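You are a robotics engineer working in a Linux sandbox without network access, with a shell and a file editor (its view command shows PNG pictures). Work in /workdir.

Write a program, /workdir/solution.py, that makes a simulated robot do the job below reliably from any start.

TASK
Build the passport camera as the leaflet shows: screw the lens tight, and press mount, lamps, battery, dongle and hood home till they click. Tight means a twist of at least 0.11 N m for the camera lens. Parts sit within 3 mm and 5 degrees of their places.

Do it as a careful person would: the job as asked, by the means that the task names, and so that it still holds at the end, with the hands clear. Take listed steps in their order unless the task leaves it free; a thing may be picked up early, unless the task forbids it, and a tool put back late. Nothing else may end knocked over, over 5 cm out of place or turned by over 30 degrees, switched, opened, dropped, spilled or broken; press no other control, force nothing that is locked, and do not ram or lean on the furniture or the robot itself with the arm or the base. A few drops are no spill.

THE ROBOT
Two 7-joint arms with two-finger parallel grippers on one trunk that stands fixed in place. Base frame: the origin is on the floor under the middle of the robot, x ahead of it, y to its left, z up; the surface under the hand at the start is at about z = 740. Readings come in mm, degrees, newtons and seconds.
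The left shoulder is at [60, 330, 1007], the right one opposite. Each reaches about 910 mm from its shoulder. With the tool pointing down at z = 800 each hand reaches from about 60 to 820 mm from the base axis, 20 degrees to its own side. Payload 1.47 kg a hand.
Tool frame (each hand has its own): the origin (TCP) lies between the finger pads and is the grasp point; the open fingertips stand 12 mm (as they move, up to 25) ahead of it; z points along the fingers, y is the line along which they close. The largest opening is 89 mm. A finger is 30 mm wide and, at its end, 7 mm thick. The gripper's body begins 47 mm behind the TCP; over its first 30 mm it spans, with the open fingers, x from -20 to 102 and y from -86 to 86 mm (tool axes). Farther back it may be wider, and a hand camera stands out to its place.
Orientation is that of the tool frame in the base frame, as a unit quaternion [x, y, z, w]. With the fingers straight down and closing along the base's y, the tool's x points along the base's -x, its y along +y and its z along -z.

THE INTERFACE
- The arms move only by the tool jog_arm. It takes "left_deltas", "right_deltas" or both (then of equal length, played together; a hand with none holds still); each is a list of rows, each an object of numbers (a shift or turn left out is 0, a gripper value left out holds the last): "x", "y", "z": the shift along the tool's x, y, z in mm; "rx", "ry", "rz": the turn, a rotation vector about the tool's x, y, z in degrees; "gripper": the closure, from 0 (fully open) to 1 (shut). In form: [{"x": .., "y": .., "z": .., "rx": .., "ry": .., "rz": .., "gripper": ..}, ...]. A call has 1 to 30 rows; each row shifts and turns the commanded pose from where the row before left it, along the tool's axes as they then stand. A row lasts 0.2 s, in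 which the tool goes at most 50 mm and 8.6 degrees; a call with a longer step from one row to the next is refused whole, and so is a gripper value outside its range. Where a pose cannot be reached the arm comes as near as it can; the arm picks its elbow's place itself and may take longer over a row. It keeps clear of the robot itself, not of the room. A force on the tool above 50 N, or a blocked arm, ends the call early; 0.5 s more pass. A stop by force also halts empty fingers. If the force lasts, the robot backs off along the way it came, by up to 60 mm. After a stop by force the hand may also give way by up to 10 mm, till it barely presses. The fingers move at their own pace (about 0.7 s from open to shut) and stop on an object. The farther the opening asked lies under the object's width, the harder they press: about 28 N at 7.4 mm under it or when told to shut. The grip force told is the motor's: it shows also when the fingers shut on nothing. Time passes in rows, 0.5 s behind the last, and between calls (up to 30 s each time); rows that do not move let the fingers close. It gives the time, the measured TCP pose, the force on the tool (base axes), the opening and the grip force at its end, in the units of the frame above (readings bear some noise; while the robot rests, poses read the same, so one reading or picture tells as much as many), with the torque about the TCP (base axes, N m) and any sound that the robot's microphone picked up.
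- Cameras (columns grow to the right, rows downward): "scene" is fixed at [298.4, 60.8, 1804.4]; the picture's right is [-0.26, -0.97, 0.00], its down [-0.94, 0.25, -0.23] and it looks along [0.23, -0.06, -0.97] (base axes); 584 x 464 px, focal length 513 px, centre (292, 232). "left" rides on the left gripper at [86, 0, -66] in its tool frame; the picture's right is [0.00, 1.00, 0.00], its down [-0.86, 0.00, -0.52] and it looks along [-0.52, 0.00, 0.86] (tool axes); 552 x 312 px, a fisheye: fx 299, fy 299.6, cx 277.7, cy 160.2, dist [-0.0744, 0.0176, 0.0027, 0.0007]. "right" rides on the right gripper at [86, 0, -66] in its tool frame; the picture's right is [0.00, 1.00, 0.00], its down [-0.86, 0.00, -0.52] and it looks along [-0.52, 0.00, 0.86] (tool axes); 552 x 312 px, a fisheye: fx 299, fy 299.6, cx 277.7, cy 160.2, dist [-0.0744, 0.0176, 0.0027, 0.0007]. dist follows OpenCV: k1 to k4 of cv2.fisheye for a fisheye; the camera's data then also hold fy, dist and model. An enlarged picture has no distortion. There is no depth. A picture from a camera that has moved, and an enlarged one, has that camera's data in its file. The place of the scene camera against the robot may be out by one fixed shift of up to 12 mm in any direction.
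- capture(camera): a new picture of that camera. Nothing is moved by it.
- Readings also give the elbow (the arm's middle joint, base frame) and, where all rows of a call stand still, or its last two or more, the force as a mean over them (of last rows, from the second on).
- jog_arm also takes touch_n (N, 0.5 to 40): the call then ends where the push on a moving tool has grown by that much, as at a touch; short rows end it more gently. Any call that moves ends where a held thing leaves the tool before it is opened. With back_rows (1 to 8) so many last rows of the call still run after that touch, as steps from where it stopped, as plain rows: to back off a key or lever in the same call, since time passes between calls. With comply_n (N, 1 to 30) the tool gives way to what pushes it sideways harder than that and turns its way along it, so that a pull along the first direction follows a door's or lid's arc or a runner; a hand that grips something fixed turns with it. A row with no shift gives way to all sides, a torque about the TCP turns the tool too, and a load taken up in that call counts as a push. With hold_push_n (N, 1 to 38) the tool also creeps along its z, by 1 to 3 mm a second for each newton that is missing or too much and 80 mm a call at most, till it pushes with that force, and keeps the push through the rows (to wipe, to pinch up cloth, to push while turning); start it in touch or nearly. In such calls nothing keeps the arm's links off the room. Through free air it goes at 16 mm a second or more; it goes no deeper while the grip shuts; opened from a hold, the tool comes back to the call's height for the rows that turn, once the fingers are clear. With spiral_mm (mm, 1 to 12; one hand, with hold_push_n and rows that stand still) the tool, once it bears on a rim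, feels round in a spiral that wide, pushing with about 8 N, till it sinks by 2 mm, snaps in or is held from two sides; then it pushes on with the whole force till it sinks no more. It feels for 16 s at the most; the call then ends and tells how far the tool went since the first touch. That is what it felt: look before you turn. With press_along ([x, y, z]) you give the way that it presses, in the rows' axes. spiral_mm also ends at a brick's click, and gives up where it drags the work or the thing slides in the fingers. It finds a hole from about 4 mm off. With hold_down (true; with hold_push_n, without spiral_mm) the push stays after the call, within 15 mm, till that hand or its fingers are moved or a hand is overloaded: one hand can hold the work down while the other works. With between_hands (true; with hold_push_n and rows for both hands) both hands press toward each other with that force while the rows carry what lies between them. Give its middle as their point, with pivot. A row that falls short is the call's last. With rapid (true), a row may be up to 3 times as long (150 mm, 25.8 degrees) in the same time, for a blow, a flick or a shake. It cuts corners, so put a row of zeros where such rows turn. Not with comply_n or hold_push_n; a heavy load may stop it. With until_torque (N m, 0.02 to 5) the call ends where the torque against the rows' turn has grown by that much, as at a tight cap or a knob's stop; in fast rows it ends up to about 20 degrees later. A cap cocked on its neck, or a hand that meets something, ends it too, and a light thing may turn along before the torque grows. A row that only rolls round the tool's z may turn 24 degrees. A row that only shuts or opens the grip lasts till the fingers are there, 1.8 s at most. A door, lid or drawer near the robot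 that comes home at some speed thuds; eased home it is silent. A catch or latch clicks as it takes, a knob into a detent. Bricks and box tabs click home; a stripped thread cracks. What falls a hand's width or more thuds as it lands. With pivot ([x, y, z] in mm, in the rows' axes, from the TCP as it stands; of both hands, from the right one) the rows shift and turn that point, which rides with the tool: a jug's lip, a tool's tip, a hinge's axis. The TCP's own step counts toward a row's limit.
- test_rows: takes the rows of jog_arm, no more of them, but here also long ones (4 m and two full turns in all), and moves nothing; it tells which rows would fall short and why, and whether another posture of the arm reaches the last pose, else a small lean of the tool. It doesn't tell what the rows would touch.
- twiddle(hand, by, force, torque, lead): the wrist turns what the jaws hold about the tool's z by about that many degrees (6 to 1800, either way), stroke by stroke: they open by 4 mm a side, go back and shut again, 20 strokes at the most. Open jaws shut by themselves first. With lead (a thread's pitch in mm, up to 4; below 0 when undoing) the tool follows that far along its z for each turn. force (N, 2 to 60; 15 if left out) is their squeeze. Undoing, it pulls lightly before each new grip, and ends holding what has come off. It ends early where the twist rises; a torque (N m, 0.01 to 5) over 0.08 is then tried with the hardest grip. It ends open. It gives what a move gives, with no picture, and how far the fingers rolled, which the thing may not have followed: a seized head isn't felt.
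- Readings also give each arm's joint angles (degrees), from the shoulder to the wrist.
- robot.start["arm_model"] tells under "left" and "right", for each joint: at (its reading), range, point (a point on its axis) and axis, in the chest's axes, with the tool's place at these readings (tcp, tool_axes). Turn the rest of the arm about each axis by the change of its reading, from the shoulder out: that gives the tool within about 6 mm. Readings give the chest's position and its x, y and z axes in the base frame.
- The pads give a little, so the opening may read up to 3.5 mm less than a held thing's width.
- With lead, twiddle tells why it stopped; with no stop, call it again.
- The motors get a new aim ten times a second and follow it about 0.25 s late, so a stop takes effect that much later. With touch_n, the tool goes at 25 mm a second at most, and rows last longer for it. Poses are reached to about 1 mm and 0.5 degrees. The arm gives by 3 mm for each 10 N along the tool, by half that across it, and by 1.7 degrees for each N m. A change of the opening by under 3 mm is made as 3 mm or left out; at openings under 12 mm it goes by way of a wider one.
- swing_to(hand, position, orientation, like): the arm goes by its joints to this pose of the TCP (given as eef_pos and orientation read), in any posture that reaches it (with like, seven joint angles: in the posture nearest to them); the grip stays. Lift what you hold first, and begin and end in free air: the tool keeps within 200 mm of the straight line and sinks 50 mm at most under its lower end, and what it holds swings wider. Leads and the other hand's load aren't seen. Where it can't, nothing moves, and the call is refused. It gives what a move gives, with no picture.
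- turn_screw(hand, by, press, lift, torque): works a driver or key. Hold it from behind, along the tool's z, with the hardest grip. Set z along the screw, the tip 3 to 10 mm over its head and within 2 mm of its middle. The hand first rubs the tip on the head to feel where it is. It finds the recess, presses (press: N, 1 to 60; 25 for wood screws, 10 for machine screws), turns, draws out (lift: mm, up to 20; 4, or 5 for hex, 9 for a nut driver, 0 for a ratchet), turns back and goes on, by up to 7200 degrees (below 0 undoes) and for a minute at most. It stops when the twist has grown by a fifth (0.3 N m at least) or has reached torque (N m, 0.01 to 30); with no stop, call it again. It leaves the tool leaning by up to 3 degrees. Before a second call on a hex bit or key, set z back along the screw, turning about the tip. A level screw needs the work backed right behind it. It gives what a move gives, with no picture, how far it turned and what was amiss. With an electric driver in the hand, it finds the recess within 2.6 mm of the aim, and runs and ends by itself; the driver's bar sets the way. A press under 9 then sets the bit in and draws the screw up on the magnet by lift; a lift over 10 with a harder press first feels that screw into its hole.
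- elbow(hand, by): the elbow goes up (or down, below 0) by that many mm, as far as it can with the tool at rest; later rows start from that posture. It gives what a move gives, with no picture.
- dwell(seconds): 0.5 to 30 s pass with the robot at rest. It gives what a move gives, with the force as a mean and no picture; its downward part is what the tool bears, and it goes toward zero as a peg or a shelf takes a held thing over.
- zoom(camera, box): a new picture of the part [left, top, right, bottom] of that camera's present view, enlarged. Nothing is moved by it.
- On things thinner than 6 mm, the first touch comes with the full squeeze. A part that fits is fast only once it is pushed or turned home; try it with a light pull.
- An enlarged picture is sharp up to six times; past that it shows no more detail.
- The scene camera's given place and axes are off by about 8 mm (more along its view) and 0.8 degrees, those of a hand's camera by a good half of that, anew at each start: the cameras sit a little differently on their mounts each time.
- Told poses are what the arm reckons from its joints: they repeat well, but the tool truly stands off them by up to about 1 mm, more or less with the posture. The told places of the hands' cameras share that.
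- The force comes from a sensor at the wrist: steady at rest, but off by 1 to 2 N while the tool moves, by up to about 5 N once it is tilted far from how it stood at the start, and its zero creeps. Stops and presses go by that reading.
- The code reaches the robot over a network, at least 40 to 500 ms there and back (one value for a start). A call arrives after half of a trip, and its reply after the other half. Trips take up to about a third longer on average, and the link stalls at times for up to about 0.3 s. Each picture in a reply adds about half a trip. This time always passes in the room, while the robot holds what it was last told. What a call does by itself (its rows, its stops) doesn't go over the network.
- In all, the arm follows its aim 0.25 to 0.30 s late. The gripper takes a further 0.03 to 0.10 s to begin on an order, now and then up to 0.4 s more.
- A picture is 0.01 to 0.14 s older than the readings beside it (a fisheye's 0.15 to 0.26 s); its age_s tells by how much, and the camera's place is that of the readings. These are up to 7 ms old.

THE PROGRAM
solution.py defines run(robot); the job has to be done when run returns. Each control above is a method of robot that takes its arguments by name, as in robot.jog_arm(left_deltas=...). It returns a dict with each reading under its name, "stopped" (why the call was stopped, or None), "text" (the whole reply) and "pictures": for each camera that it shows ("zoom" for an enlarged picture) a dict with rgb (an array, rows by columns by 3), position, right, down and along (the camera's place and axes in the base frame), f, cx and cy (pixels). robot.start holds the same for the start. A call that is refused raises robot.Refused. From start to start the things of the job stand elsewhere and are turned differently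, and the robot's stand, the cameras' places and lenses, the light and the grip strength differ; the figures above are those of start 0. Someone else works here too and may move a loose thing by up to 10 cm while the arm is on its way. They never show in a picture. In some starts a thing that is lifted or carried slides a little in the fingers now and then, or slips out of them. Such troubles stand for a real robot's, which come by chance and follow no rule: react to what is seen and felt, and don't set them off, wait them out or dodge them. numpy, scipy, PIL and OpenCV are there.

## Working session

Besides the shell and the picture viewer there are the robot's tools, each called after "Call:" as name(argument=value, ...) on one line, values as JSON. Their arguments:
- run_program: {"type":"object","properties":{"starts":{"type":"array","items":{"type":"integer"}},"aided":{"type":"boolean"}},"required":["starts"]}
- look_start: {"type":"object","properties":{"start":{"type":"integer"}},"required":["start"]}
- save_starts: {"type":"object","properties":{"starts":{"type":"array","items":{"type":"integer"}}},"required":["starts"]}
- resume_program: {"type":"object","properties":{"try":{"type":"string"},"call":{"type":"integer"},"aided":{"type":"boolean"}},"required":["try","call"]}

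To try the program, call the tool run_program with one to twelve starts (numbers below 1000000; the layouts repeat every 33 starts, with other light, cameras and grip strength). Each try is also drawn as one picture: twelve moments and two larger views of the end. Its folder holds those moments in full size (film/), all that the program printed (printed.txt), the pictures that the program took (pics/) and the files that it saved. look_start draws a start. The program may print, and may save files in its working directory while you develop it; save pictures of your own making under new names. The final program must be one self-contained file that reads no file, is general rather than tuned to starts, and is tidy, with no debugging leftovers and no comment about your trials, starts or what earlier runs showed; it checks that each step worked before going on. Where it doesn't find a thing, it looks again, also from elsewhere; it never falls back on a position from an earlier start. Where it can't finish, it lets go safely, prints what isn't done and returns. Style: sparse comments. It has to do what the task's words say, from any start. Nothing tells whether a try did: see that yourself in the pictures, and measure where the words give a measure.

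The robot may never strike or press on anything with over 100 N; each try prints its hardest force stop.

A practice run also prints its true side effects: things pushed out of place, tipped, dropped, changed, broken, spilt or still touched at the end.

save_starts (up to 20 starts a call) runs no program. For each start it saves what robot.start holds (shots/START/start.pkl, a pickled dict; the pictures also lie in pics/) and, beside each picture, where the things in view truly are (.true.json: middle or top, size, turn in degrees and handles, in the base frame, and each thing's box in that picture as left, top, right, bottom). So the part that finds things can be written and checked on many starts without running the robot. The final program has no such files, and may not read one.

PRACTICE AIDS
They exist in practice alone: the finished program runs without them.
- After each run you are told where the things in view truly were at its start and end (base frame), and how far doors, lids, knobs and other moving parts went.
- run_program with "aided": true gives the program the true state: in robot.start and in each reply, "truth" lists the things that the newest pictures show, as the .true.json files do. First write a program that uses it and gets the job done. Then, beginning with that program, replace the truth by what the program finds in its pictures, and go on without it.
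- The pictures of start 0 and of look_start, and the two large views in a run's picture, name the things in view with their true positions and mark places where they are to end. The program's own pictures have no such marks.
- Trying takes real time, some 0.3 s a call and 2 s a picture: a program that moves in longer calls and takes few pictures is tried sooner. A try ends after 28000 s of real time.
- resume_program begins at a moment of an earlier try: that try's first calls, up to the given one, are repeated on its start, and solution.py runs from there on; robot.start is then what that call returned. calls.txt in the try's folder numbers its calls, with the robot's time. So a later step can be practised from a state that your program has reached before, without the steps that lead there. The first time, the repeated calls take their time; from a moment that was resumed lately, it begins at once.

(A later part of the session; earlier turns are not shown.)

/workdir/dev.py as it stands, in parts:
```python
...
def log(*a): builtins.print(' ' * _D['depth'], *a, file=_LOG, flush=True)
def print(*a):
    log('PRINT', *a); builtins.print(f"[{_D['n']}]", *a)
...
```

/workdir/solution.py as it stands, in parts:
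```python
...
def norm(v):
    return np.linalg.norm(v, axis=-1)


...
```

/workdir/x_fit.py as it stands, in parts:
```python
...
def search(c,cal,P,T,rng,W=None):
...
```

```bash
cd /workdir && cat > v/snaps.py <<'E'
import re,glob
for f in sorted(glob.glob('runs/0*/log.txt')):
    kind=None; prev=None
    for l in open(f):
        m=re.search(r'==== INSTALL (\w+)',l)
        if m: kind=m[1]
        m=re.search(r'#(\d+) .*?(hold_push_n=\d+|touch_n=\S+).*=> <([\d.-]+),([\d.-]+),([\d.-]+) y(\S+) p(\S+)> w(\S+)',l)
        if m and 'snap' in l and kind in('battery','dongle'):
            s=re.search(r'limit at (\d+)',l)
            fo=re.search(r'=(\d+)',m[2])[1]
            if int(fo)>=24 or s: print(f[5:-8],kind,m[2],'x',m[3],'y',m[4],'p',m[7],'w',m[8],'dz',round(float(m[5])-prev,1) if prev else None,'STOP '+s[1] if s else '')
        if m: prev=float(m[5])
E
python v/snaps.py; sed -n 735,770p runs/050_start1/log.txt | cut -c1-260
```

```text
018_start5 battery hold_push_n=24 x 438.5 y -0.1 p 1 w 0.0 dz -3.4 
018_start5 dongle hold_push_n=24 x 448.0 y 75.5 p 1 w 0.0 dz -4.4 
018_start6 battery hold_push_n=28 x 712.9 y -128.8 p 1 w 0.0 dz -3.1 STOP 50
019_start10 battery hold_push_n=24 x 400.6 y 3.9 p 1 w 0.0 dz -3.0 
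019_start10 dongle hold_push_n=24 x 374.8 y 75.8 p 1 w 0.0 dz -4.4 
019_start11 battery hold_push_n=24 x 716.3 y 11.0 p 15 w 0.0 dz -4.0 
019_start4 battery hold_push_n=28 x 396.6 y 79.7 p 1 w 0.0 dz -3.0 
020_start12 battery hold_push_n=28 x 671.1 y 74.9 p 16 w 0.0 dz -3.8 
020_start13 battery hold_push_n=28 x 713.1 y 62.1 p 8 w 0.0 dz -2.4 STOP 50
020_start14 battery hold_push_n=24 x 688.2 y 105.5 p 23 w 0.0 dz -3.6 
020_start14 dongle hold_push_n=32 x 689.2 y 33.5 p 16 w 0.0 dz -4.1 
020_start15 battery hold_push_n=28 x 485.1 y 59.6 p 1 w 0.0 dz -3.2 
020_start16 battery hold_push_n=28 x 662.5 y -178.7 p 1 w 0.0 dz -2.7 STOP 50
020_start16 dongle hold_push_n=28 x 587.5 y -179.7 p 1 w 0.0 dz -4.0 STOP 50
020_start17 battery hold_push_n=28 x 724.5 y 85.0 p 16 w 0.0 dz -3.4 
020_start17 dongle hold_push_n=28 x 694.8 y 24.1 p 15 w 0.0 dz -4.0 
020_start18 dongle hold_push_n=28 x 683.5 y 0.8 p 16 w 0.0 dz -4.1 
020_start19 battery hold_push_n=24 x 611.6 y 234.8 p 1 w 0.0 dz -3.3 
020_start19 dongle hold_push_n=28 x 685.4 y 241.4 p 1 w 0.0 dz -3.8 
023_start0 battery hold_push_n=28 x 642.5 y -68.2 p 1 w 0.0 dz -3.6 
024_start13 battery hold_push_n=28 x 713.2 y 62.5 p 8 w 0.0 dz -3.3 
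024_start13 dongle hold_push_n=24 x 629.4 y 45.4 p 1 w 0.0 dz -4.4 
024_start16 battery hold_push_n=28 x 664.0 y -177.9 p 1 w 0.0 dz -3.1 
024_start16 dongle hold_push_n=28 x 589.4 y -177.9 p 1 w 0.0 dz -4.7 
024_start7 battery hold_push_n=24 x 724.9 y -98.7 p 8 w 0.0 dz -3.4 
024_start7 dongle hold_push_n=24 x 637.9 y -97.5 p 1 w 0.0 dz -4.2 STOP 50
025_start1 battery hold_push_n=24 x 680.2 y -69.5 p 1 w 0.0 dz -3.6 
025_start1 dongle hold_push_n=28 x 605.0 y -82.5 p 1 w 0.0 dz -3.6 STOP 50
025_start2 battery hold_push_n=24 x 685.8 y -78.6 p 1 w 0.0 dz -2.8 
025_start2 dongle hold_push_n=24 x 673.3 y -152.6 p 1 w 0.0 dz -4.2 STOP 50
025_start3 battery hold_push_n=32 x 695.5 y 33.2 p 9 w 0.0 dz -3.2 
025_start5 battery hold_push_n=24 x 438.7 y -0.4 p 1 w 0.0 dz -3.2 
025_start5 dongle hold_push_n=24 x 447.4 y 75.7 p 0 w 0.0 dz -4.1 STOP 50
029_start12 battery hold_push_n=28 x 672.4 y 74.3 p 15 w 0.0 dz -3.2 STOP 56
029_start14 dongle hold_push_n=28 x 688.2 y 33.1 p 16 w 0.0 dz -4.2 
029_start16 battery hold_push_n=28 x 664.2 y -178.2 p 1 w 0.0 dz -3.3 
029_start16 dongle hold_push_n=28 x 588.9 y -179.4 p 1 w 0.0 dz -4.6 
029_start5 battery hold_push_n=24 x 439.0 y 1.2 p 1 w 0.0 dz -3.3 
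029_start5 dongle hold_push_n=24 x 448.2 y 76.0 p 1 w 0.0 dz -4.4 
029_start6 battery hold_push_n=28 x 725.0 y -128.8 p 9 w 0.0 dz -3.5 
029_start6 dongle hold_push_n=28 x 639.4 y -129.2 p 1 w 0.0 dz -4.2 
029_start9 battery hold_push_n=24 x 670.2 y -115.7 p 1 w 0.0 dz -3.7 
050_start1 battery hold_push_n=24 x 679.0 y -69.8 p 1 w 0.0 dz -3.8 
050_start1 dongle hold_push_n=28 x 604.8 y -83.8 p 1 w 0.0 dz -4.1 
050_start12 battery hold_push_n=28 x 671.2 y 75.8 p 16 w 0.0 dz -3.2 STOP 70
050_start16 battery hold_push_n=28 x 662.9 y -178.4 p 2 w 0.0 dz -2.9 STOP 50
050_start16 dongle hold_push_n=28 x 588.6 y -179.4 p 1 w 0.0 dz -4.4 STOP 50
050_start5 battery hold_push_n=24 x 439.0 y 0.6 p 1 w 0.0 dz -3.0 STOP 50
050_start5 dongle hold_push_n=24 x 448.9 y 75.4 p 1 w 0.0 dz -4.6 
050_start7 dongle hold_push_n=24 x 638.0 y -97.5 p 1 w 0.0 dz -4.4 
  #430 853s L jog_arm 30r => <630.7,41.1,810.0 y50 p0> w54.0 F[0.1, -0.1, -0.2] 
  #431 856s L jog_arm 9r => <631.0,41.5,810.0 y99 p0> w54.0 F[0.3, 0.0, 0.0] 
  #432 857s L jog_arm 1r g40 => <630.9,41.5,810.0 y99 p0> w42.1 F[0.3, 0.1, 0.0] 
  #433 862s L jog_arm 21r hold_push_n=10 until_torque=0.25 => <630.5,41.5,808.4 y-152 p-0> w42.1 F[-1.9, 0.8, 10.4] 
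  #434 863s L jog_arm 1r g54 => <630.4,41.6,808.3 y-153 p-0> w54.3 F[0.3, 0.0, -0.1] 
  #435 864s L jog_arm 2r => <631.9,42.1,810.4 y-153 p0> w54.3 F[0.1, -0.2, -0.2] 
  #436 865s L jog_arm 2r => <630.6,41.8,810.5 y-153 p0> w54.3 F[0.2, -0.1, 0.0] 
  #437 872s L jog_arm 28r g54 => <631.0,41.9,810.4 y18 p0> w54.3 F[0.2, 0.0, 0.1] 
  #438 876s L twiddle  by=600 force=3 torque=0.18 lead=1.00 => <630.9,41.6,810.0 y-42 p0> w42.1 F[-0.2, 0.5, 0.2] J[ 19  43  10  82  -8  56 -10] heard: pop | fingers rolled: 60.0 | strokes: 1 | stopped: it has come off its thread and is still held
  #439 877s L jog_arm 1r g60 => <631.0,41.6,810.1 y-42 p0> w59.9 F[0.3, 0.0, 0.0] heard: snap
  #440 880s L jog_arm 12r g54 => <630.5,41.4,810.3 y18 p0> w54.0 F[0.2, -0.1, -0.3] 
  #441 892s L twiddle  by=600 force=3 torque=0.18 lead=1.00 => <630.4,41.6,810.2 y3 p0> w63.2 F[0.1, 0.0, 0.0] J[26 42  2 82 -2 55 31] fingers rolled: 1.0 | strokes: 2 | stopped: the twist at the wrist rose to the torque asked for
  #442 893s L jog_arm 1r g60 => <630.4,41.6,810.2 y3 p0> w59.9 F[0.1, 0.0, -0.1] 
  #443 895s L jog_arm 6r => <630.6,41.2,865.2 y3 p0> w59.9 F[0.4, -0.2, 0.0] 
  -> True 
 press( lens (-30.00 0.00 38.60))
  #444 897s L jog_arm 3r g29 => <631.0,41.1,872.5 y0 p0> w29.2 F[0.2, 0.1, 0.1] 
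  #445 897s L zoom  box=(135 1 413 278) =>  
  fit housing moved [ 0.3 -0.1 -0.7] turn [-0. -0.  0.] share 0.94
  #446 898s L jog_arm 2r => <630.7,41.7,857.6 y0 p-0> w29.2 F[0.4, 0.2, -0.2] 
  #447 901s L jog_arm 11r touch_n=4.00 => <630.8,41.4,847.3 y0 p-0> w29.2 F[-0.2, 0.2, 0.8] 11 : TOUCH
  #448 902s L jog_arm 5r hold_push_n=5 => <630.8,41.4,847.1 y0 p-0> w29.2 F[-0.3, 0.3, 5.2] 
  #449 904s L jog_arm 5r hold_push_n=2 => <630.8,41.3,847.2 y0 p-0> w29.2 F[-0.4, 0.3, 2.3] 
  #450 906s L jog_arm 5r => <630.4,41.7,870.8 y0 p-0> w29.2 F[0.3, 0.1, -0.2] 
  -> 0 
 ==== DONE lens TRUE [631.0, 41.0, 800.0] yaw158.0 tilt0 z[778.0, 822.0] want [630.9  41.3 778.6] TRUE [636.0, 12.0, 760.0] yaw-80.0 tilt0 z[740.0, 781.0]
 ==== INSTALL hood [-30.   0.  75.] after call 450
 take( hood<466.8,324.8,740.0 yaw0.0 z1.000> (-30.00 0.00 75))
   choose -> (Plan(2.9 l <466.8,324.8,772.5 y15 p0> w51.6 o66 -> <630.9,41.3,815.0 yaw-30.0 z1.000>) True) 
  #451 910s L jog_arm 16r g66 => <466.9,324.8,822.4 y15 p0> w65.9 F[0.1, 0.0, -0.1] 
  examine( L hood<466.8,324.8,740.0 yaw0.0 z1.000>)
   #452 910s L zoom  box=(167 58 380 271) =>  
   -> False hood<466.1,325.8,740.3 yaw-0.0 z1.000>TRUE [466.0, 326.0, 752.0] yaw-139.0 tilt0 z[740.0, 764.0]
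   choose -> (Plan(2.3 l <466.1,325.8,772.8 y15 p0> w51.6 o66 -> <630.9,41.3,815.0 yaw-30.0 z1.000>) True) 
  #453 912s L jog_arm 3r g66 => <466.2,326.3,823.1 y15 p0> w65.9 F[0.1, 0.0, 0.0] 
  #454 915s L jog_arm 14r touch_n=5 => <466.7,325.5,772.4 y15 p0> w65.9 F[0.2, 0.0, 0.0] 
```

```bash
cd /workdir && sed -n 256,266p runs/050_start12/calls.txt | cut -c1-250; cat > v/snap_exp.py <<'E'
import numpy as np, re
from scipy.spatial.transform import Rotation
MODE='ramp'; STEP=2.0
def run(robot):
    r=robot.start; h='right'
    R=Rotation.from_quat(r[h+'_orientation']).as_matrix(); p=np.array(r[h+'_eef_pos'])
    out=(p-[60,-330,0])*[1,1,0]; d=np.array([0,0,-1.])-0.28*R[2,2]**2*out/np.linalg.norm(out)
    for i in range(24):
        s=STEP*d@R/2
        r=robot.jog_arm(right_deltas=[dict(zip('xyz',map(float,s)))]*2+[{}]*2)
        print(i,r[h+'_eef_pos'],r[h+'_ft_force'],r['stopped'],re.findall('heard:.*',r['text']))
        if 'snap' in r['text'] or r['stopped'] or r[h+'_ft_force'][2]>36: break
E
cp v/snap_exp.py solution.py
```

```text
256 488.2 s zoom
257 489.4 s jog_arm
258 491.6 s jog_arm
259 493.3 s jog_arm
260 494.9 s jog_arm
261 496.5 s jog_arm
262 498.2 s jog_arm
263 499.7 s jog_arm
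264 501.3 s jog_arm
265 502.9 s jog_arm
266 508.2 s jog_arm
```

Call:
resume_program(try="050_start12", call=259)

```text
start 12: the program ran to its end; ended at 510 s after 12 calls; force stops 0; side effects: pc battery is still touched; picture: runs/051_start12/film.png
truly, at the start (base frame, mm): camera housing middle [692.0, -17.0, 760.0], turned 89.0 degrees; sensor board middle [673.0, 171.0, 756.0], turned -74.0 degrees; lens filter middle [557.0, 247.0, 745.0], turned 125.0 degrees; lens mount middle [761.0, 147.0, 747.0], turned 104.0 degrees; camera lens middle [749.0, 392.0, 762.0], turned -118.0 degrees; lens hood middle [493.0, 105.0, 752.0], turned 121.0 degrees; iris emitter middle [709.0, -329.0, 750.0], turned -95.0 degrees; flash pod middle [536.0, -107.0, 750.0], turned -73.0 degrees; flash pod middle [794.0, -420.0, 750.0], turned 166.0 degrees; flash pod middle [485.0, -74.0, 750.0], turned 10.0 degrees; iris emitter middle [635.0, -331.0, 750.0], turned 179.0 degrees; flash pod middle [794.0, -167.0, 750.0], turned -127.0 degrees; flash pod middle [497.0, -326.0, 750.0], turned -119.0 degrees; flash pod middle [585.0, -297.0, 750.0], turned -84.0 degrees; camera battery middle [520.0, 8.0, 751.0], turned -37.0 degrees; signing dongle middle [717.0, -213.0, 746.0], turned 8.0 degrees
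truly, at the end (base frame, mm): camera housing middle [692.0, -17.0, 760.0], turned 89.0 degrees; sensor board middle [692.0, -47.0, 772.0], turned -91.0 degrees; lens filter middle [691.0, -47.0, 783.0], turned 95.0 degrees; lens mount middle [692.0, -47.0, 777.0], turned 89.0 degrees; camera lens middle [749.0, 392.0, 762.0], turned -118.0 degrees; lens hood middle [493.0, 105.0, 752.0], turned 121.0 degrees; iris emitter middle [693.0, 13.0, 777.0], turned -65.0 degrees; flash pod middle [650.0, -4.0, 777.0], turned -58.0 degrees; flash pod middle [735.0, -6.0, 777.0], turned -163.0 degrees; flash pod middle [632.0, -46.0, 777.0], turned 11.0 degrees; iris emitter middle [690.0, -107.0, 777.0], turned 179.0 degrees; flash pod middle [752.0, -49.0, 777.0], turned -112.0 degrees; flash pod middle [648.0, -89.0, 777.0], turned -105.0 degrees; flash pod middle [733.0, -91.0, 777.0], turned -83.0 degrees; camera battery middle [664.0, 71.0, 777.0], turned -91.0 degrees; signing dongle middle [717.0, -213.0, 746.0], turned 8.0 degrees
0 [672.0, 75.8, 819.3] [-1.6, -1.1, 7.5] None []
1 [671.9, 75.8, 819.3] [-1.6, -0.6, 8.8] None []
2 [671.9, 75.8, 819.3] [-2.7, -1.4, 11.3] None []
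3 [671.8, 75.7, 819.3] [-1.1, -0.9, 12.8] None []
4 [671.8, 75.7, 819.3] [-2.3, -1.7, 14.9] None []
5 [671.8, 75.8, 819.2] [-1.6, -0.9, 16.4] None []
6 [671.9, 75.9, 819.1] [-2.5, -1.4, 18.6] None []
7 [671.9, 76.1, 818.9] [-1.1, -0.8, 20.2] None []
8 [672.1, 76.4, 818.9] [-1.2, -0.4, 22.1] None []
9 [672.3, 76.7, 818.6] [-1.7, -0.6, 24.0] None []
10 [672.4, 76.7, 818.5] [-0.6, -0.5, 25.6] None []
11 [671.7, 75.8, 815.5] [-1.1, -1.5, 24.2] None ['heard: snap']
```

```bash
cd /workdir && sed -i 's/STEP=2.0/STEP=7.5/' v/snap_exp.py && cp v/snap_exp.py solution.py
```

```text
(no output)
```

Call:
resume_program(try="050_start12", call=259)

```text
start 12: the program ran to its end; ended at 498 s after 3 calls; force stops 0; side effects: pc battery is still touched; picture: runs/052_start12/film.png
truly, at the start (base frame, mm): camera housing middle [692.0, -17.0, 760.0], turned 89.0 degrees; sensor board middle [673.0, 171.0, 756.0], turned -74.0 degrees; lens filter middle [557.0, 247.0, 745.0], turned 125.0 degrees; lens mount middle [761.0, 147.0, 747.0], turned 104.0 degrees; camera lens middle [749.0, 392.0, 762.0], turned -118.0 degrees; lens hood middle [493.0, 105.0, 752.0], turned 121.0 degrees; iris emitter middle [709.0, -329.0, 750.0], turned -95.0 degrees; flash pod middle [536.0, -107.0, 750.0], turned -73.0 degrees; flash pod middle [794.0, -420.0, 750.0], turned 166.0 degrees; flash pod middle [485.0, -74.0, 750.0], turned 10.0 degrees; iris emitter middle [635.0, -331.0, 750.0], turned 179.0 degrees; flash pod middle [794.0, -167.0, 750.0], turned -127.0 degrees; flash pod middle [497.0, -326.0, 750.0], turned -119.0 degrees; flash pod middle [585.0, -297.0, 750.0], turned -84.0 degrees; camera battery middle [520.0, 8.0, 751.0], turned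 -37.0 degrees; signing dongle middle [717.0, -213.0, 746.0], turned 8.0 degrees
truly, at the end (base frame, mm): camera housing middle [692.0, -17.0, 760.0], turned 89.0 degrees; sensor board middle [692.0, -47.0, 772.0], turned -91.0 degrees; lens filter middle [691.0, -47.0, 783.0], turned 95.0 degrees; lens mount middle [692.0, -47.0, 777.0], turned 89.0 degrees; camera lens middle [749.0, 392.0, 762.0], turned -118.0 degrees; lens hood middle [493.0, 105.0, 752.0], turned 121.0 degrees; iris emitter middle [693.0, 12.0, 777.0], turned -65.0 degrees; flash pod middle [650.0, -4.0, 777.0], turned -58.0 degrees; flash pod middle [735.0, -6.0, 777.0], turned -163.0 degrees; flash pod middle [632.0, -46.0, 777.0], turned 11.0 degrees; iris emitter middle [690.0, -107.0, 777.0], turned 179.0 degrees; flash pod middle [752.0, -49.0, 777.0], turned -112.0 degrees; flash pod middle [648.0, -89.0, 777.0], turned -105.0 degrees; flash pod middle [733.0, -91.0, 777.0], turned -83.0 degrees; camera battery middle [664.0, 71.0, 777.0], turned -91.0 degrees; signing dongle middle [717.0, -213.0, 746.0], turned 8.0 degrees
0 [671.8, 75.7, 819.3] [-3.0, -1.2, 13.2] None []
1 [671.9, 76.0, 819.0] [-2.5, -0.7, 19.4] None []
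2 [671.6, 75.5, 815.4] [-1.3, -0.6, 23.6] None ['heard: snap']
```

```bash
cd /workdir && cat > solution.py <<'E'
import numpy as np, re
from scipy.spatial.transform import Rotation
def run(robot):
    r=robot.start; h='right'
    R=Rotation.from_quat(r[h+'_orientation']).as_matrix(); p=np.array(r[h+'_eef_pos'])
    out=(p-[60,-330,0])*[1,1,0]; d=np.array([0,0,-1.])-0.28*R[2,2]**2*out/np.linalg.norm(out)
    for f in (20,29,29):
        r=robot.jog_arm(right_deltas=[{}]*5,hold_push_n=f,press_along=(d@R).tolist())
        print(f,r[h+'_eef_pos'],r[h+'_ft_force'],r['stopped'],re.findall('heard:.*',r['text']))
        if 'snap' in r['text'] or r['stopped']: break
E
```

```text
(no output)
```

Call:
resume_program(try="050_start12", call=259)

```text
start 12: the program ran to its end; ended at 497 s after 2 calls; force stops 0; side effects: pc battery is still touched; picture: runs/053_start12/film.png
truly, at the start (base frame, mm): camera housing middle [692.0, -17.0, 760.0], turned 89.0 degrees; sensor board middle [673.0, 171.0, 756.0], turned -74.0 degrees; lens filter middle [557.0, 247.0, 745.0], turned 125.0 degrees; lens mount middle [761.0, 147.0, 747.0], turned 104.0 degrees; camera lens middle [749.0, 392.0, 762.0], turned -118.0 degrees; lens hood middle [493.0, 105.0, 752.0], turned 121.0 degrees; iris emitter middle [709.0, -329.0, 750.0], turned -95.0 degrees; flash pod middle [536.0, -107.0, 750.0], turned -73.0 degrees; flash pod middle [794.0, -420.0, 750.0], turned 166.0 degrees; flash pod middle [485.0, -74.0, 750.0], turned 10.0 degrees; iris emitter middle [635.0, -331.0, 750.0], turned 179.0 degrees; flash pod middle [794.0, -167.0, 750.0], turned -127.0 degrees; flash pod middle [497.0, -326.0, 750.0], turned -119.0 degrees; flash pod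 middle [585.0, -297.0, 750.0], turned -84.0 degrees; camera battery middle [520.0, 8.0, 751.0], turned -37.0 degrees; signing dongle middle [717.0, -213.0, 746.0], turned 8.0 degrees
truly, at the end (base frame, mm): camera housing middle [692.0, -17.0, 760.0], turned 89.0 degrees; sensor board middle [692.0, -47.0, 772.0], turned -91.0 degrees; lens filter middle [691.0, -47.0, 783.0], turned 95.0 degrees; lens mount middle [692.0, -47.0, 777.0], turned 89.0 degrees; camera lens middle [749.0, 392.0, 762.0], turned -118.0 degrees; lens hood middle [493.0, 105.0, 752.0], turned 121.0 degrees; iris emitter middle [693.0, 12.0, 777.0], turned -65.0 degrees; flash pod middle [650.0, -4.0, 777.0], turned -58.0 degrees; flash pod middle [735.0, -6.0, 777.0], turned -163.0 degrees; flash pod middle [632.0, -46.0, 777.0], turned 11.0 degrees; iris emitter middle [690.0, -107.0, 777.0], turned 179.0 degrees; flash pod middle [752.0, -49.0, 777.0], turned -112.0 degrees; flash pod middle [648.0, -89.0, 777.0], turned -105.0 degrees; flash pod middle [733.0, -91.0, 777.0], turned -83.0 degrees; camera battery middle [664.0, 71.0, 777.0], turned -91.0 degrees; signing dongle middle [717.0, -213.0, 746.0], turned 8.0 degrees
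20 [671.9, 76.0, 819.0] [-1.9, -0.3, 19.2] None []
29 [671.7, 75.7, 815.4] [-1.9, -1.4, 27.4] None ['heard: snap']
```

```bash
cd /workdir && ./build.sh && cat src/p1_base.py src/p2_shapes.py
```

```text
"""Builds the passport camera: finds each part with the hand cameras, plans a grip that
reaches both the part and its seat, aims by sight and presses or screws the part home."""
import re
from collections import Counter, namedtuple
from contextlib import suppress
from copy import copy
from functools import lru_cache
from itertools import product

import cv2
import numpy as np
from scipy.spatial.transform import Rotation

TABLE = 740.0
UP = np.array([0.0, 0.0, 1.0])
FLAT = 1 - UP
HANDS = ("left", "right")
SIDE = {"left": 1, "right": -1}
OPEN = 88.8


class Setback(Exception):
    """A step did not work; the part has to be found and taken anew."""


class Shortfall(Setback):
    """A hand did not get where it was sent."""


def rot(x=0.0, y=0.0, z=0.0):
    return Rotation.from_rotvec([x, y, z], degrees=True).as_matrix()


def rotvec(R):
    return Rotation.from_matrix(R).as_rotvec(degrees=True)


def norm(v):
    return np.linalg.norm(v, axis=-1)


def wrap(angle):
    return (angle + 180) % 360 - 180


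def bearing(v):
    return np.degrees(np.arctan2(v[1], v[0]))


class Pose(namedtuple("Pose", "p R")):
    def __matmul__(self, other):
        return Pose(self.p + self.R @ other.p, self.R @ other.R)

    def __call__(self, points):
        return np.asarray(points, float) @ self.R.T + self.p

    def inv(self):
        return Pose(-self.R.T @ self.p, self.R.T)

    def moved(self, shift):
        return Pose(self.p + shift, self.R)

    def turned(self, R):
        return Pose(self.p, R @ self.R)


def at(x, y, z, yaw=0.0):
    return Pose(np.array([x, y, z], float), rot(z=yaw))


def pointing(yaw, pitch=0.0):
    """Tool axes: fingers down, camera toward yaw, fingers swung toward the camera by pitch."""
    (cy, cp), (sy, sp) = np.cos(np.radians([yaw, pitch])), np.sin(np.radians([yaw, pitch]))
    return np.array([[cy * cp, sy, cy * sp], [sy * cp, -cy, sy * sp], [sp, 0, -cp]])


def yaw_pitch(R):
    return bearing(R[:, 1]) + 90, np.degrees(np.arctan2(R[2, 0], -R[2, 2]))


def tip(width):
    """How far the fingertips stand ahead of the TCP."""
    return np.sqrt(56 ** 2 - (width / 2 - 8.5) ** 2) - 30.8


# ---------------------------------------------------------------- shapes

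# Red, green, blue and spread of hue of each colour, once the table is balanced to TABLE_GREEN.
TABLE_GREEN = (158, 184, 155)
COLOURS = {
    "table": [(170, 194, 168, 1.2), (157, 183, 154, 1.0), (153, 183, 151, 1.2)],
    "white": [(275, 304, 284, 1.8), (240, 253, 244, 1.4), (215, 227, 201, 1.8)],
    "grey": [(98, 105, 104, 1.3), (67, 78, 72, 1.4)],
    "black": [(38, 45, 38, 2.5), (39, 41, 36, 5.2)],
    "green": [(86, 132, 82, 5.7), (58, 118, 68, 4.2)],
    "blue": [(85, 112, 137, 4.0), (61, 92, 137, 3.7)],
    "navy": [(54, 61, 87, 5.8)],
    "teal": [(102, 173, 151, 10.3)],
    "yellow": [(197, 213, 158, 2.9), (182, 168, 60, 4.4), (149, 154, 76, 5.3)],
    "orange": [(159, 114, 73, 3.8), (161, 95, 50, 5.8)],
    "red": [(162, 58, 46, 8.7), (119, 70, 65, 7.5)],
    "purple": [(123, 99, 159, 3.2), (108, 97, 127, 4.1), (91, 67, 126, 4.9)],
}
# The colours that a face may show, and the shade that its edges are sought by.
LOOKS = {
    "table": (("table",), (150, 175, 147)),
    "white": (("white",), (225, 228, 215)),
    "grey": (("grey",), (95, 100, 100)),
    "black": (("black", "navy"), (30, 32, 29)),
    "green": (("green",), (58, 120, 68)),
    "blue": (("blue", "navy"), (62, 94, 145)),
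    "glass": (("navy", "blue"), (42, 50, 85)),
    "teal": (("teal", "white"), (78, 168, 148)),
    "yellow": (("yellow",), (175, 160, 55)),
    "label": (("yellow", "white"), (215, 200, 80)),
    "orange": (("orange", "red"), (185, 95, 42)),
    "red": (("red",), (175, 48, 38)),
    "purple": (("purple",), (105, 68, 140)),
    "steel": (("white", "grey", "black"), None),
    "chrome": ((), None),
    "hole": ((), (20, 35, 35)),
    "wall": ((), (100, 105, 105)),
    "mirror": ((), (100, 115, 100)),
    "finger": ((), (30, 32, 29)),
    "paper": ((), (100, 115, 100)),
}
MAY_SHOW = {"wall": ("white", "grey", "black"), "mirror": ("white", "grey", "black", "red"), "chrome": ()}


def ring(r, z, x=0.0, y=0.0, n=40):
    a = np.linspace(0, 2 * np.pi, n, endpoint=False)
    return np.c_[x + r * np.cos(a), y + r * np.sin(a), np.full(n, z)]


def slab(hx, hy, z, x=0.0, y=0.0, r=0.0):
    a = np.radians(np.repeat([0, 90, 180, 270], 4) + np.tile([0, 30, 60, 90], 4))
    sx, sy = np.repeat([1, -1, -1, 1], 4), np.repeat([1, 1, -1, -1], 4)
    return np.c_[x + sx * (hx - r) + r * np.cos(a), y + sy * (hy - r) + r * np.sin(a), np.full(16, z)]


def solid(look, *outlines):
    return look, np.vstack(outlines)


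def drum(look, r, z0, z1, x=0.0, y=0.0):
    return solid(look, ring(r, z0, x, y), ring(r, z1, x, y))


def block(look, hx, hy, z0, z1, x=0.0, y=0.0, r=0.0):
    steps = [(r * (1 - np.sin(a)), r * (1 - np.cos(a))) for a in np.radians([0, 30, 60, 90] if r else [0])]
    return solid(look, *[slab(hx - i, hy - i, z, x, y, r - i) for i, d in steps for z in (z0 + d, z1 - d)])


def pin_holes(z):
    return [solid("hole", ring(3.1, z, 19 * s, 19 * s)) for s in (1, -1)]


def lamp(colour):
    body = [ring(r, z) for r, z in ((9.5, 6.1), (9.5, 16), (7.5, 18.5), (3.9, 20), (0.5, 20.5))]
    return [solid("chrome", ring(8.5, 0)), drum("mirror", 9.45, 0.9, 6.1), solid(colour, *body)]


def socket(colour, x, y):
    return [drum("wall" if colour == "white" else "mirror", 13.55, 26, 32, x, y),
            solid(colour, ring(13.55, 32, x, y)), solid("wall", ring(9.7, 32, x, y))]


def recess(x, y, outer, inner, z):
    return [block("wall", *outer, 26, z, x, y), solid("white", slab(*outer, z, x, y)),
            solid("wall", slab(*inner, z, x, y))]


RAILS = 10.0
CENTRE = (-30.0, 0.0)
BAY = (88.0, 30.0)
PORT = (88.0, -45.0)
SOCKETS = [(CENTRE[0] + 60 * np.cos(k * np.pi / 4), 60 * np.sin(k * np.pi / 4)) for k in range(8)]

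# Convex pieces, listed from the bottom up in each thing's own frame.
SHAPES = {
    "housing": [block("grey", 115, 77.5, 0, 26, r=2), solid("mirror", slab(15.5, 5, 26, PORT[0], PORT[1] - 17))]
    + [piece for k, xy in enumerate(SOCKETS) for piece in socket("white" if k % 4 else "red", *xy)]
    + recess(*BAY, (20.6, 29.6), (17.6, 26.6), 33) + [solid("grey", slab(12.5, 21.5, 33, *BAY))]
    + recess(*PORT, (11.45, 7.7), (6.35, 2.6), 35)
    + [drum("mirror", 2.2, 26, 41, CENTRE[0] + s, s) for s in (19, -19)],
    "board": [block("green", 26, 26, 0, 4), *pin_holes(4), drum("green", 8, 4, 11.5),
              solid("white", ring(8, 11.5)), solid("purple", slab(5, 4, 11.5))],
    "mount": [block("blue", 26, 26, 0, 8), *pin_holes(8), drum("blue", 16, 8, 14),
              solid("white", ring(16, 14)), solid("wall", ring(12.45, 14))],
    "filter": [drum("yellow", 12, 0, 10), solid("teal", ring(9.3, 10))],
    "pod": lamp("white"),
    "emitter": lamp("red"),
    "dongle": [block("steel", 6, 2.25, 0, 9.5), block("purple", 9.3, 5.95, 9.5, 44, r=2.8)],
    "battery": [block("black", 17, 26, 0, 21.8, r=3), solid("label", slab(13.6, 18.1, 21.8))],
    "lens": [drum("black", 21, 0, 14), drum("mirror", 21.4, 14, 24), drum("black", 21, 24, 36),
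             drum("black", 17.5, 36, 44), solid("glass", ring(14.4, 44))],
    "hood": [drum("orange", 21.8, 0, 10), solid("orange", ring(21.8, 9), ring(25.95, 12.6), ring(25.95, 24)),
             solid("mirror", ring(23.3, 24))],
}


POINTS = {kind: np.vstack([points for _, points in shape]) for kind, shape in SHAPES.items()}

# colour: what it is found by        widths: across its x and y (one if round)
# middle: height of the grip point   lows: heights of the fingertips over its underside
# rim, catch, drop: how far above home it meets its seat, comes to rest in it, may be let go
# press: opening of the fingertips that press it, and height of the face that they press
# base: what it is aimed at          lean: largest tilt of the tool at the seat
# rests: turns by which it may lie
Part = namedtuple("Part", "colour widths middle lows rim catch drop press base lean rests")
UPRIGHT, LYING, FLIPPED, SIDEWAYS, ON_BEVEL = (0, 0), (90, 0), (180, 0), (0, 90), (142, 0)
PARTS = {
    "board": Part("green", (52, 52), 2, (-2, 1), 15, 2, 4, (22, 4), "housing", 25, [UPRIGHT]),
    "mount": Part("blue", (52, 52), 4, (1.8,), 11, 2, 0, (19, 14), "housing", 25, [UPRIGHT]),
    "filter": Part("yellow", (24,), 5, (3.2,), 6, 2.8, 4.5, (0, 10), "mount", 15, [UPRIGHT, LYING]),
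    "pod": Part("white", (18.9,), 10, (8, 10), 6, 2, 0, (0, 20.5), "housing", 40, [UPRIGHT, LYING, ON_BEVEL]),
    "emitter": Part("red", (18.9,), 10, (8, 10), 6, 2, 0, (0, 20.5), "housing", 40, [UPRIGHT, LYING, ON_BEVEL]),
    "battery": Part("black", (34, 52), 11, (9.5,), 7, 4.2, 0, (0, 21.8), "housing", 32, [UPRIGHT, LYING, SIDEWAYS, FLIPPED]),
    "dongle": Part("purple", (18.6, 12), 32, (1.5,), 9, 4.5, 0, (0, 44), "housing", 58, [LYING, SIDEWAYS, UPRIGHT]),
    "lens": Part("black", (42,), 22, (16,), 5.5, 3, 7, (29, 44), "mount", 0, [UPRIGHT, LYING, FLIPPED]),
    "hood": Part("orange", (51.6,), 18, (10,), 8, 2, 0, (40, 24), "lens", 25, [UPRIGHT, FLIPPED, LYING]),
}
CLICKING = ("mount", "pod", "emitter", "battery", "dongle", "hood")
# The leaflet's steps, with each part's place on the housing.
STEPS = [
    [("board", (*CENTRE, 26))],
    [("mount", (*CENTRE, 30))],
    [("filter", (*CENTRE, 38))],
    [("pod" if k % 4 else "emitter", (*xy, 26)) for k, xy in enumerate(SOCKETS)],
    [("battery", (*BAY, 26))],
    [("dongle", (*PORT, 26))],
    [("lens", (*CENTRE, 38.6))],
    [("hood", (*CENTRE, 75))],
]


def finger_shape(width):
    t = tip(width)
    return [piece for s in (1, -1) for piece in (
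        block("finger", 16.5, 4.5, t - 48, t + 1, y=s * (width / 2 + 4.3)),
        block("finger", 9, 4.5, t - 48, t - 9, y=s * (width / 2 + 11)),
        block("finger", 19, 22, -70, t - 42, y=s * (width / 2 + 22)))]
```

```bash
cd /workdir && cat src/p3_vision.py
```

```text
# ---------------------------------------------------------------- vision

EDGE_STEP = 9


def tone(rgb):
    rgb = np.asarray(rgb, np.float32) + 12
    logs = np.log(rgb)
    return np.stack([logs[..., 0] - logs[..., 1], logs[..., 2] - logs[..., 1], np.log(rgb.mean(-1))], -1)


def classify(rgb):
    """For each colour, how likely each pixel is of it."""
    seen = tone(rgb)
    odds = {}
    for name, shades in COLOURS.items():
        widths = [np.float32([s[3], 1.5 * s[3], 30]) / 100 for s in shades]
        odds[name] = sum((1 + (((seen - tone(s[:3])) / w) ** 2).sum(-1) / 9) ** -6 / w[0] ** 2
                         for s, w in zip(shades, widths))
    total = sum(odds.values())
    return {name: o / total for name, o in odds.items()}


def white_balance(views):
    grid = np.mgrid[350:720:8, -520:520:8, TABLE:TABLE + 1].reshape(3, -1).T
    seen = []
    for view in views:
        u = view.project(grid)
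        column, row = np.rint(u[view.inside(u, 30)]).astype(int).T
        seen.append(view.rgb[row, column][view.paint(view.front, tuple(view.size))[row, column] == 0])
    return np.array(TABLE_GREEN) / np.median(np.vstack(seen), 0)


class View:
    """A picture, with the corrected pose of its camera and what the hand hides in it."""

    def __init__(self, shot, offset=None, gain=1.0):
        self.shot = shot
        axes = Rotation.from_matrix(np.array([shot["right"], shot["down"], shot["along"]]).T).as_matrix()
        self.told = Pose(np.array(shot["position"], float), axes)
        self.camera = self.told if offset is None else self.told @ offset
        self.size = np.array(shot["rgb"].shape[1::-1])
        self.tool = None
        self.front = []
        self.balance(gain)

    def balance(self, gain):
        self.gain, self.classes = np.float32(gain), {}
        self.rgb = cv2.GaussianBlur(self.shot["rgb"].astype(np.float32), (0, 0), 0.7) * self.gain

    def project(self, points, camera=None):
        camera, shot = camera or self.camera, self.shot
        d = (points - camera.p) @ camera.R
        if "dist" in shot:
            r = norm(d[..., :2]) + 1e-9
            t = np.arctan2(r, d[..., 2])
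            scale = t * (1 + sum(k * t ** (2 * i + 2) for i, k in enumerate(shot["dist"]))) / r
        else:
            scale = 1 / np.maximum(d[..., 2], 5.0)
        focal = [shot["f"], shot.get("fy", shot["f"])]
        return d[..., :2] * scale[..., None] * focal + [shot["cx"] - 0.5, shot["cy"] - 0.5]

    def px_per_mm(self, point):
        return self.shot["f"] / norm(point - self.camera.p)

    def inside(self, pixels, margin=0):
        return ((pixels >= margin) & (pixels <= self.size - 1 - margin)).all(-1)

    def sample(self, pixels):
        pixels = pixels.astype(np.float32)
        return cv2.remap(self.rgb, pixels[..., 0], pixels[..., 1], cv2.INTER_LINEAR, borderMode=cv2.BORDER_REPLICATE)

    def colours(self, shrink):
        if shrink not in self.classes:
            small = cv2.resize(self.rgb, None, fx=1 / shrink, fy=1 / shrink, interpolation=cv2.INTER_AREA)
            white = np.float32(COLOURS["white"][1][:3])
            self.classes[shrink] = classify(np.minimum(small, white * (255 * self.gain / white).min()))
        return self.classes[shrink]

    def pieces(self, shape, pose):
        """The pieces of a thing in the base frame, in the order in which they cover each other."""
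        placed = [(look, pose(points)) for look, points in shape]
        height = pose.inv()(self.camera.p)[2]
        return placed[::-1] if height < shape[0][1][:, 2].max() else placed

    def paint(self, pieces, size, shrink=1, corner=(0, 0)):
        """Each pixel's piece, counted from 1."""
        canvas = np.zeros(size[::-1], np.uint8)
        for number, (_, points) in enumerate(pieces, 1):
            pixels = np.clip((self.project(points) + 0.5) / shrink - 0.5 - corner, -3000, 3000)
            cv2.fillConvexPoly(canvas, cv2.convexHull(np.rint(pixels * 16).astype(np.int32)), number, shift=4)
        return canvas


def outline(view, shape, pose, behind=(), before=()):
    """Points on the thing's visible edges, their directions and the colour step across them."""
    own = view.pieces(shape, pose)
    pieces = [*behind, *own, *before]
    canvas = view.paint(pieces, tuple(view.size))
    shade = np.array([LOOKS[look][1] or (np.nan,) * 3 for look in ["table"] + [look for look, _ in pieces]], float)
    found = [np.zeros((0, 9))]
    for number, (look, points) in enumerate(own, len(behind) + 1):
        pixels = view.project(points)
        hull = cv2.convexHull(pixels.astype(np.float32), returnPoints=False)[:, 0]
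        a, b = hull, np.roll(hull, -1)
        lengths = norm(pixels[b] - pixels[a])
        ends = np.cumsum(lengths)
        if ends[-1] < 12 or look == "mirror":
            continue
        along = np.linspace(0, ends[-1], int(np.clip(ends[-1] / EDGE_STEP, 10, 160)), endpoint=False) + 0.5
        i = np.searchsorted(ends, along)
        share = (1 - (ends[i] - along) / lengths[i])[:, None]
        spot = points[a[i]] * (1 - share) + points[b[i]] * share
        way = points[b[i]] - points[a[i]]
        way /= norm(way)[:, None]
        u, n = across(view.project, spot, way)
        keep = view.inside(u, 5)
        spot, way, u, n = spot[keep], way[keep], u[keep], n[keep]
        inner, outer = (canvas[tuple(np.rint(u + s * n).astype(int).T[::-1])] for s in (-2, 2))
        step = shade[inner] - shade[outer]
        keep = (inner == number) & (outer < number) & (norm(step) > 35)
        found.append(np.c_[pose.inv()(spot), way @ pose.R, step][keep])
    found = np.vstack(found)
    return found[:, :3], found[:, 3:6], found[:, 6:] / norm(found[:, 6:])[:, None]


def across(project, points, ways):
    u = project(points)
    t = project(points + 0.1 * ways) - u
    return u, np.c_[t[:, 1], -t[:, 0]] / (norm(t)[:, None] + 1e-12)


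def seek_edges(view, u, n, steps, reach):
    """How far out along n the strongest edge of the wanted colour step lies, and whether there is one."""
    s = np.arange(-reach - 1.5, reach + 1.6, 0.5)
    line = u[:, None] + n[:, None] * s[:, None]
    side = n[:, None, ::-1] * [1, -1]
    profile = sum(view.sample(line + k * side) for k in (-1.5, 0, 1.5)) / 3
    slope = np.einsum("ijk,ik->ij", profile[:, :-2] - profile[:, 2:], steps)
    i, rows = slope[:, 1:-1].argmax(1) + 1, np.arange(len(u))
    a, b, c = (slope[rows, i + k] for k in (-1, 0, 1))
    offset = s[i + 1] + 0.5 * np.clip(0.5 * (a - c) / (a - 2 * b + c - 1e-6), -1, 1)
    return offset, (b > 4) & (b >= a) & (b >= c) & view.inside(u + n * offset[:, None], 2)


def fit_edges(edges, project, spread, reaches):
    """Finds the parameters (zero at the start, likely within spread) that lay a model on the edges seen.

    edges(x) lists (view, points, ways, steps); project(x, view, points) gives pixels.
    Returns the parameters and the share of the model's edge points that then lie on an edge."""
    spread = np.maximum(spread, 1e-4)
    x, share = np.zeros(len(spread)), 0.0
    for reach in reaches:
        slopes, misses, count = [], [], 0
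        for view, points, ways, steps in edges(x):
            if len(points):
                u, n = across(lambda p: project(x, view, p), points, ways)
                offset, ok = seek_edges(view, u, n, steps, reach)
                moved = [((project(x + d, view, points) - u) * n).sum(1) / 0.01 for d in np.eye(len(x)) * 0.01]
                slopes.append(np.transpose(moved)[ok])
                misses.append(offset[ok])
                count += len(points)
        if count < 12:
            return x, 0.0
        J, miss, d = np.vstack(slopes), np.concatenate(misses), np.zeros(len(x))
        for scale in np.geomspace(reach, max(0.5, reach / 6), 12):
            w = 1 / (1 + ((J @ d - miss) / scale) ** 2) ** 2 / (3 * scale) ** 2
            d = np.linalg.solve(J.T @ (J * w[:, None]) + np.diag(spread ** -2.0), J.T @ (w * miss) - x / spread ** 2)
        x, share = x + d, (np.abs(J @ d - miss) < 1.5).sum() / count
    return x, share


def narrowing(reach):
    return [*np.geomspace(max(reach, 4), 3, 5), 2.5]


def fit_pose(view, kind, pose, spread, reach, axes=np.eye(3), behind=(), before=(), more_views=()):
    """Refines a thing's pose by shifts along and turns about the given axes; reach is in mm."""
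    def place(x):
        return pose.moved(axes @ x[:3]).turned(rot(*axes @ x[3:]))

    scenes = [(view, before)] + [(other, other.front) for other in more_views]
    x, share = fit_edges(lambda x: [(v, *outline(v, SHAPES[kind], place(x), behind, cover)) for v, cover in scenes],
                         lambda x, v, points: v.project(place(x)(points)),
                         np.array(spread, float), narrowing(reach * view.px_per_mm(pose.p)))
    return place(x), share


def refit(view, kind, pose, spread, **scene):
    """Fits a thing that should lie at this pose, searching wider if it doesn't show there."""
    best = fit_pose(view, kind, pose, spread, 4, **scene)
    for reach in (8, 13):
        if best[1] < 0.7:
            wider = fit_pose(view, kind, pose, np.multiply(spread, reach / 4), reach, **scene)
            best = wider if wider[1] > best[1] + 0.17 else best
    return best


def finger_edges(width):
    t, half = tip(width), 0.5075 * width
    lines = [((15.3, 2.6, -0.9), (15.3, 6, -0.9)), ((15.3, 7.1, -1), (15.3, 7.1, -11)),
             ((-12, 0, 0.3), (11, 0, 0.3)), ((-15.7, 0, -25), (-15.7, 0, -4)),
             ((7.1, 14.2, -11), (7.1, 14.2, -29))]
    points, ways = [], []
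    for s in (1, -1):
        for line in lines:
            a, b = (np.array(line) + [0, half, t]) * [1, s, 1]
            points.append(np.linspace(a, b, 12))
            ways.append(np.tile(s * (b - a) / norm(b - a), (12, 1)))
    return np.vstack(points), np.vstack(ways), np.full((120, 3), -0.577)


def calibrate(views, widths):
    """The camera's true pose in its told frame, from where the fingers show."""
    def offset(x):
        return Pose(x[:3], rot(*x[3:]))

    x, share = fit_edges(lambda x: [(v, *finger_edges(w)) for v, w in zip(views, widths)],
                         lambda x, v, points: v.project(v.tool(points), v.told @ offset(x)),
                         np.array([4, 4, 4, 0.4, 0.4, 0.4]), [80, 60, 45, 30, 20, 12, 8, 5, 3, 3])
    return offset(x), share


def telling(pieces, colours):
    """For the table and each of the known pieces: whether these colours would stand out on it."""
    shows = [LOOKS[look][0] or MAY_SHOW.get(look, colours) for look, _ in pieces]
    return np.array([True] + [not set(own) & set(colours) for own in shows])


def match(view, kind, poses, radius, known=()):
    """Slides each pose's picture over the view, up to radius mm; gives the best pose and its score."""
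    shape, start = SHAPES[kind], poses[0].p
    girth = np.ptp(POINTS[kind], axis=0).max()
    shrink = int(np.clip(view.px_per_mm(start) * girth / 45, 1, 8))
    colours, scale = view.colours(shrink), view.px_per_mm(start) / shrink
    size = colours["table"].shape[::-1]
    known = [*known, *view.front]
    scene = view.paint(known, size, shrink)
    slide, rim = int(radius * scale) + 1, max(2, int(0.15 * girth * scale))
    main = PARTS[kind].colour if kind in PARTS else "grey"
    pad = slide + int(2 * girth * scale) + rim
    maps = {look: np.pad((sum(colours[c] for c in LOOKS[look][0]) - 0.5) * telling(known, LOOKS[look][0])[scene], pad)
            for look in {look for look, _ in shape} if LOOKS[look][0]}
    best = (-np.inf, 0.0, poses[0])
    for pose in poses:
        pieces = view.pieces(shape, pose)
        pixels = view.project(pose(POINTS[kind])) / shrink
        low, high = pixels.min(0).astype(int) - rim, pixels.max(0).astype(int) + rim + 1
        x0, y0 = low - slide + pad
        x1, y1 = high + slide + pad
        if min(x0, y0) < 0 or x1 > size[0] + 2 * pad or y1 > size[1] + 2 * pad:
            continue
        canvas = view.paint(pieces, tuple(high - low), shrink, low)
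        looks = np.array([""] + [look for look, _ in pieces])[canvas]
        around = (cv2.dilate(canvas, cv2.getStructuringElement(cv2.MORPH_ELLIPSE, (2 * rim + 1,) * 2)) > 0) & (canvas == 0)
        total = -cv2.matchTemplate(np.maximum(maps[main][y0:y1, x0:x1], 0), np.float32(around), cv2.TM_CCORR)
        for look, chance in maps.items():
            total += cv2.matchTemplate(chance[y0:y1, x0:x1], np.float32(looks == look), cv2.TM_CCORR)
        _, top, _, where = cv2.minMaxLoc(total)
        if top > best[0]:
            middle = pose(POINTS[kind].mean(0))
            goal = view.project(middle) + (np.array(where) - slide) * shrink
            best = (top, 2 * top / max(np.isin(looks, [*maps, "chrome"]).sum(), 1), pose.moved(slide_to(view, middle, goal) - middle))
    return best[2], best[1]


def slide_to(view, point, pixel):
    """The point at the same height that shows at this pixel."""
    for _ in range(6):
        u = view.project(point + np.array([[0, 0, 0], [1, 0, 0], [0, 1, 0]]))
        step = np.linalg.lstsq((u[1:] - u[0]).T, pixel - u[0], rcond=None)[0]
        point = point + np.append(np.clip(step, -150, 150), 0)
    return point


def by_pin_holes(view, kind, pose):
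    """The square plate's pose, turned by a quarter if its holes lie on the other diagonal."""
    top = SHAPES[kind][0][1][:, 2].max()

    def contrast(plate):
        hole, face = (np.array([view.sample(view.project(plate(ring(r, top, s, s)))[None])[0] for s in (19, -19)])
                      for r in (2, 5))
        return norm(hole - np.median(face, 1, keepdims=True)).mean()

    return max((pose, pose @ at(0, 0, 0, 90)), key=contrast)
```

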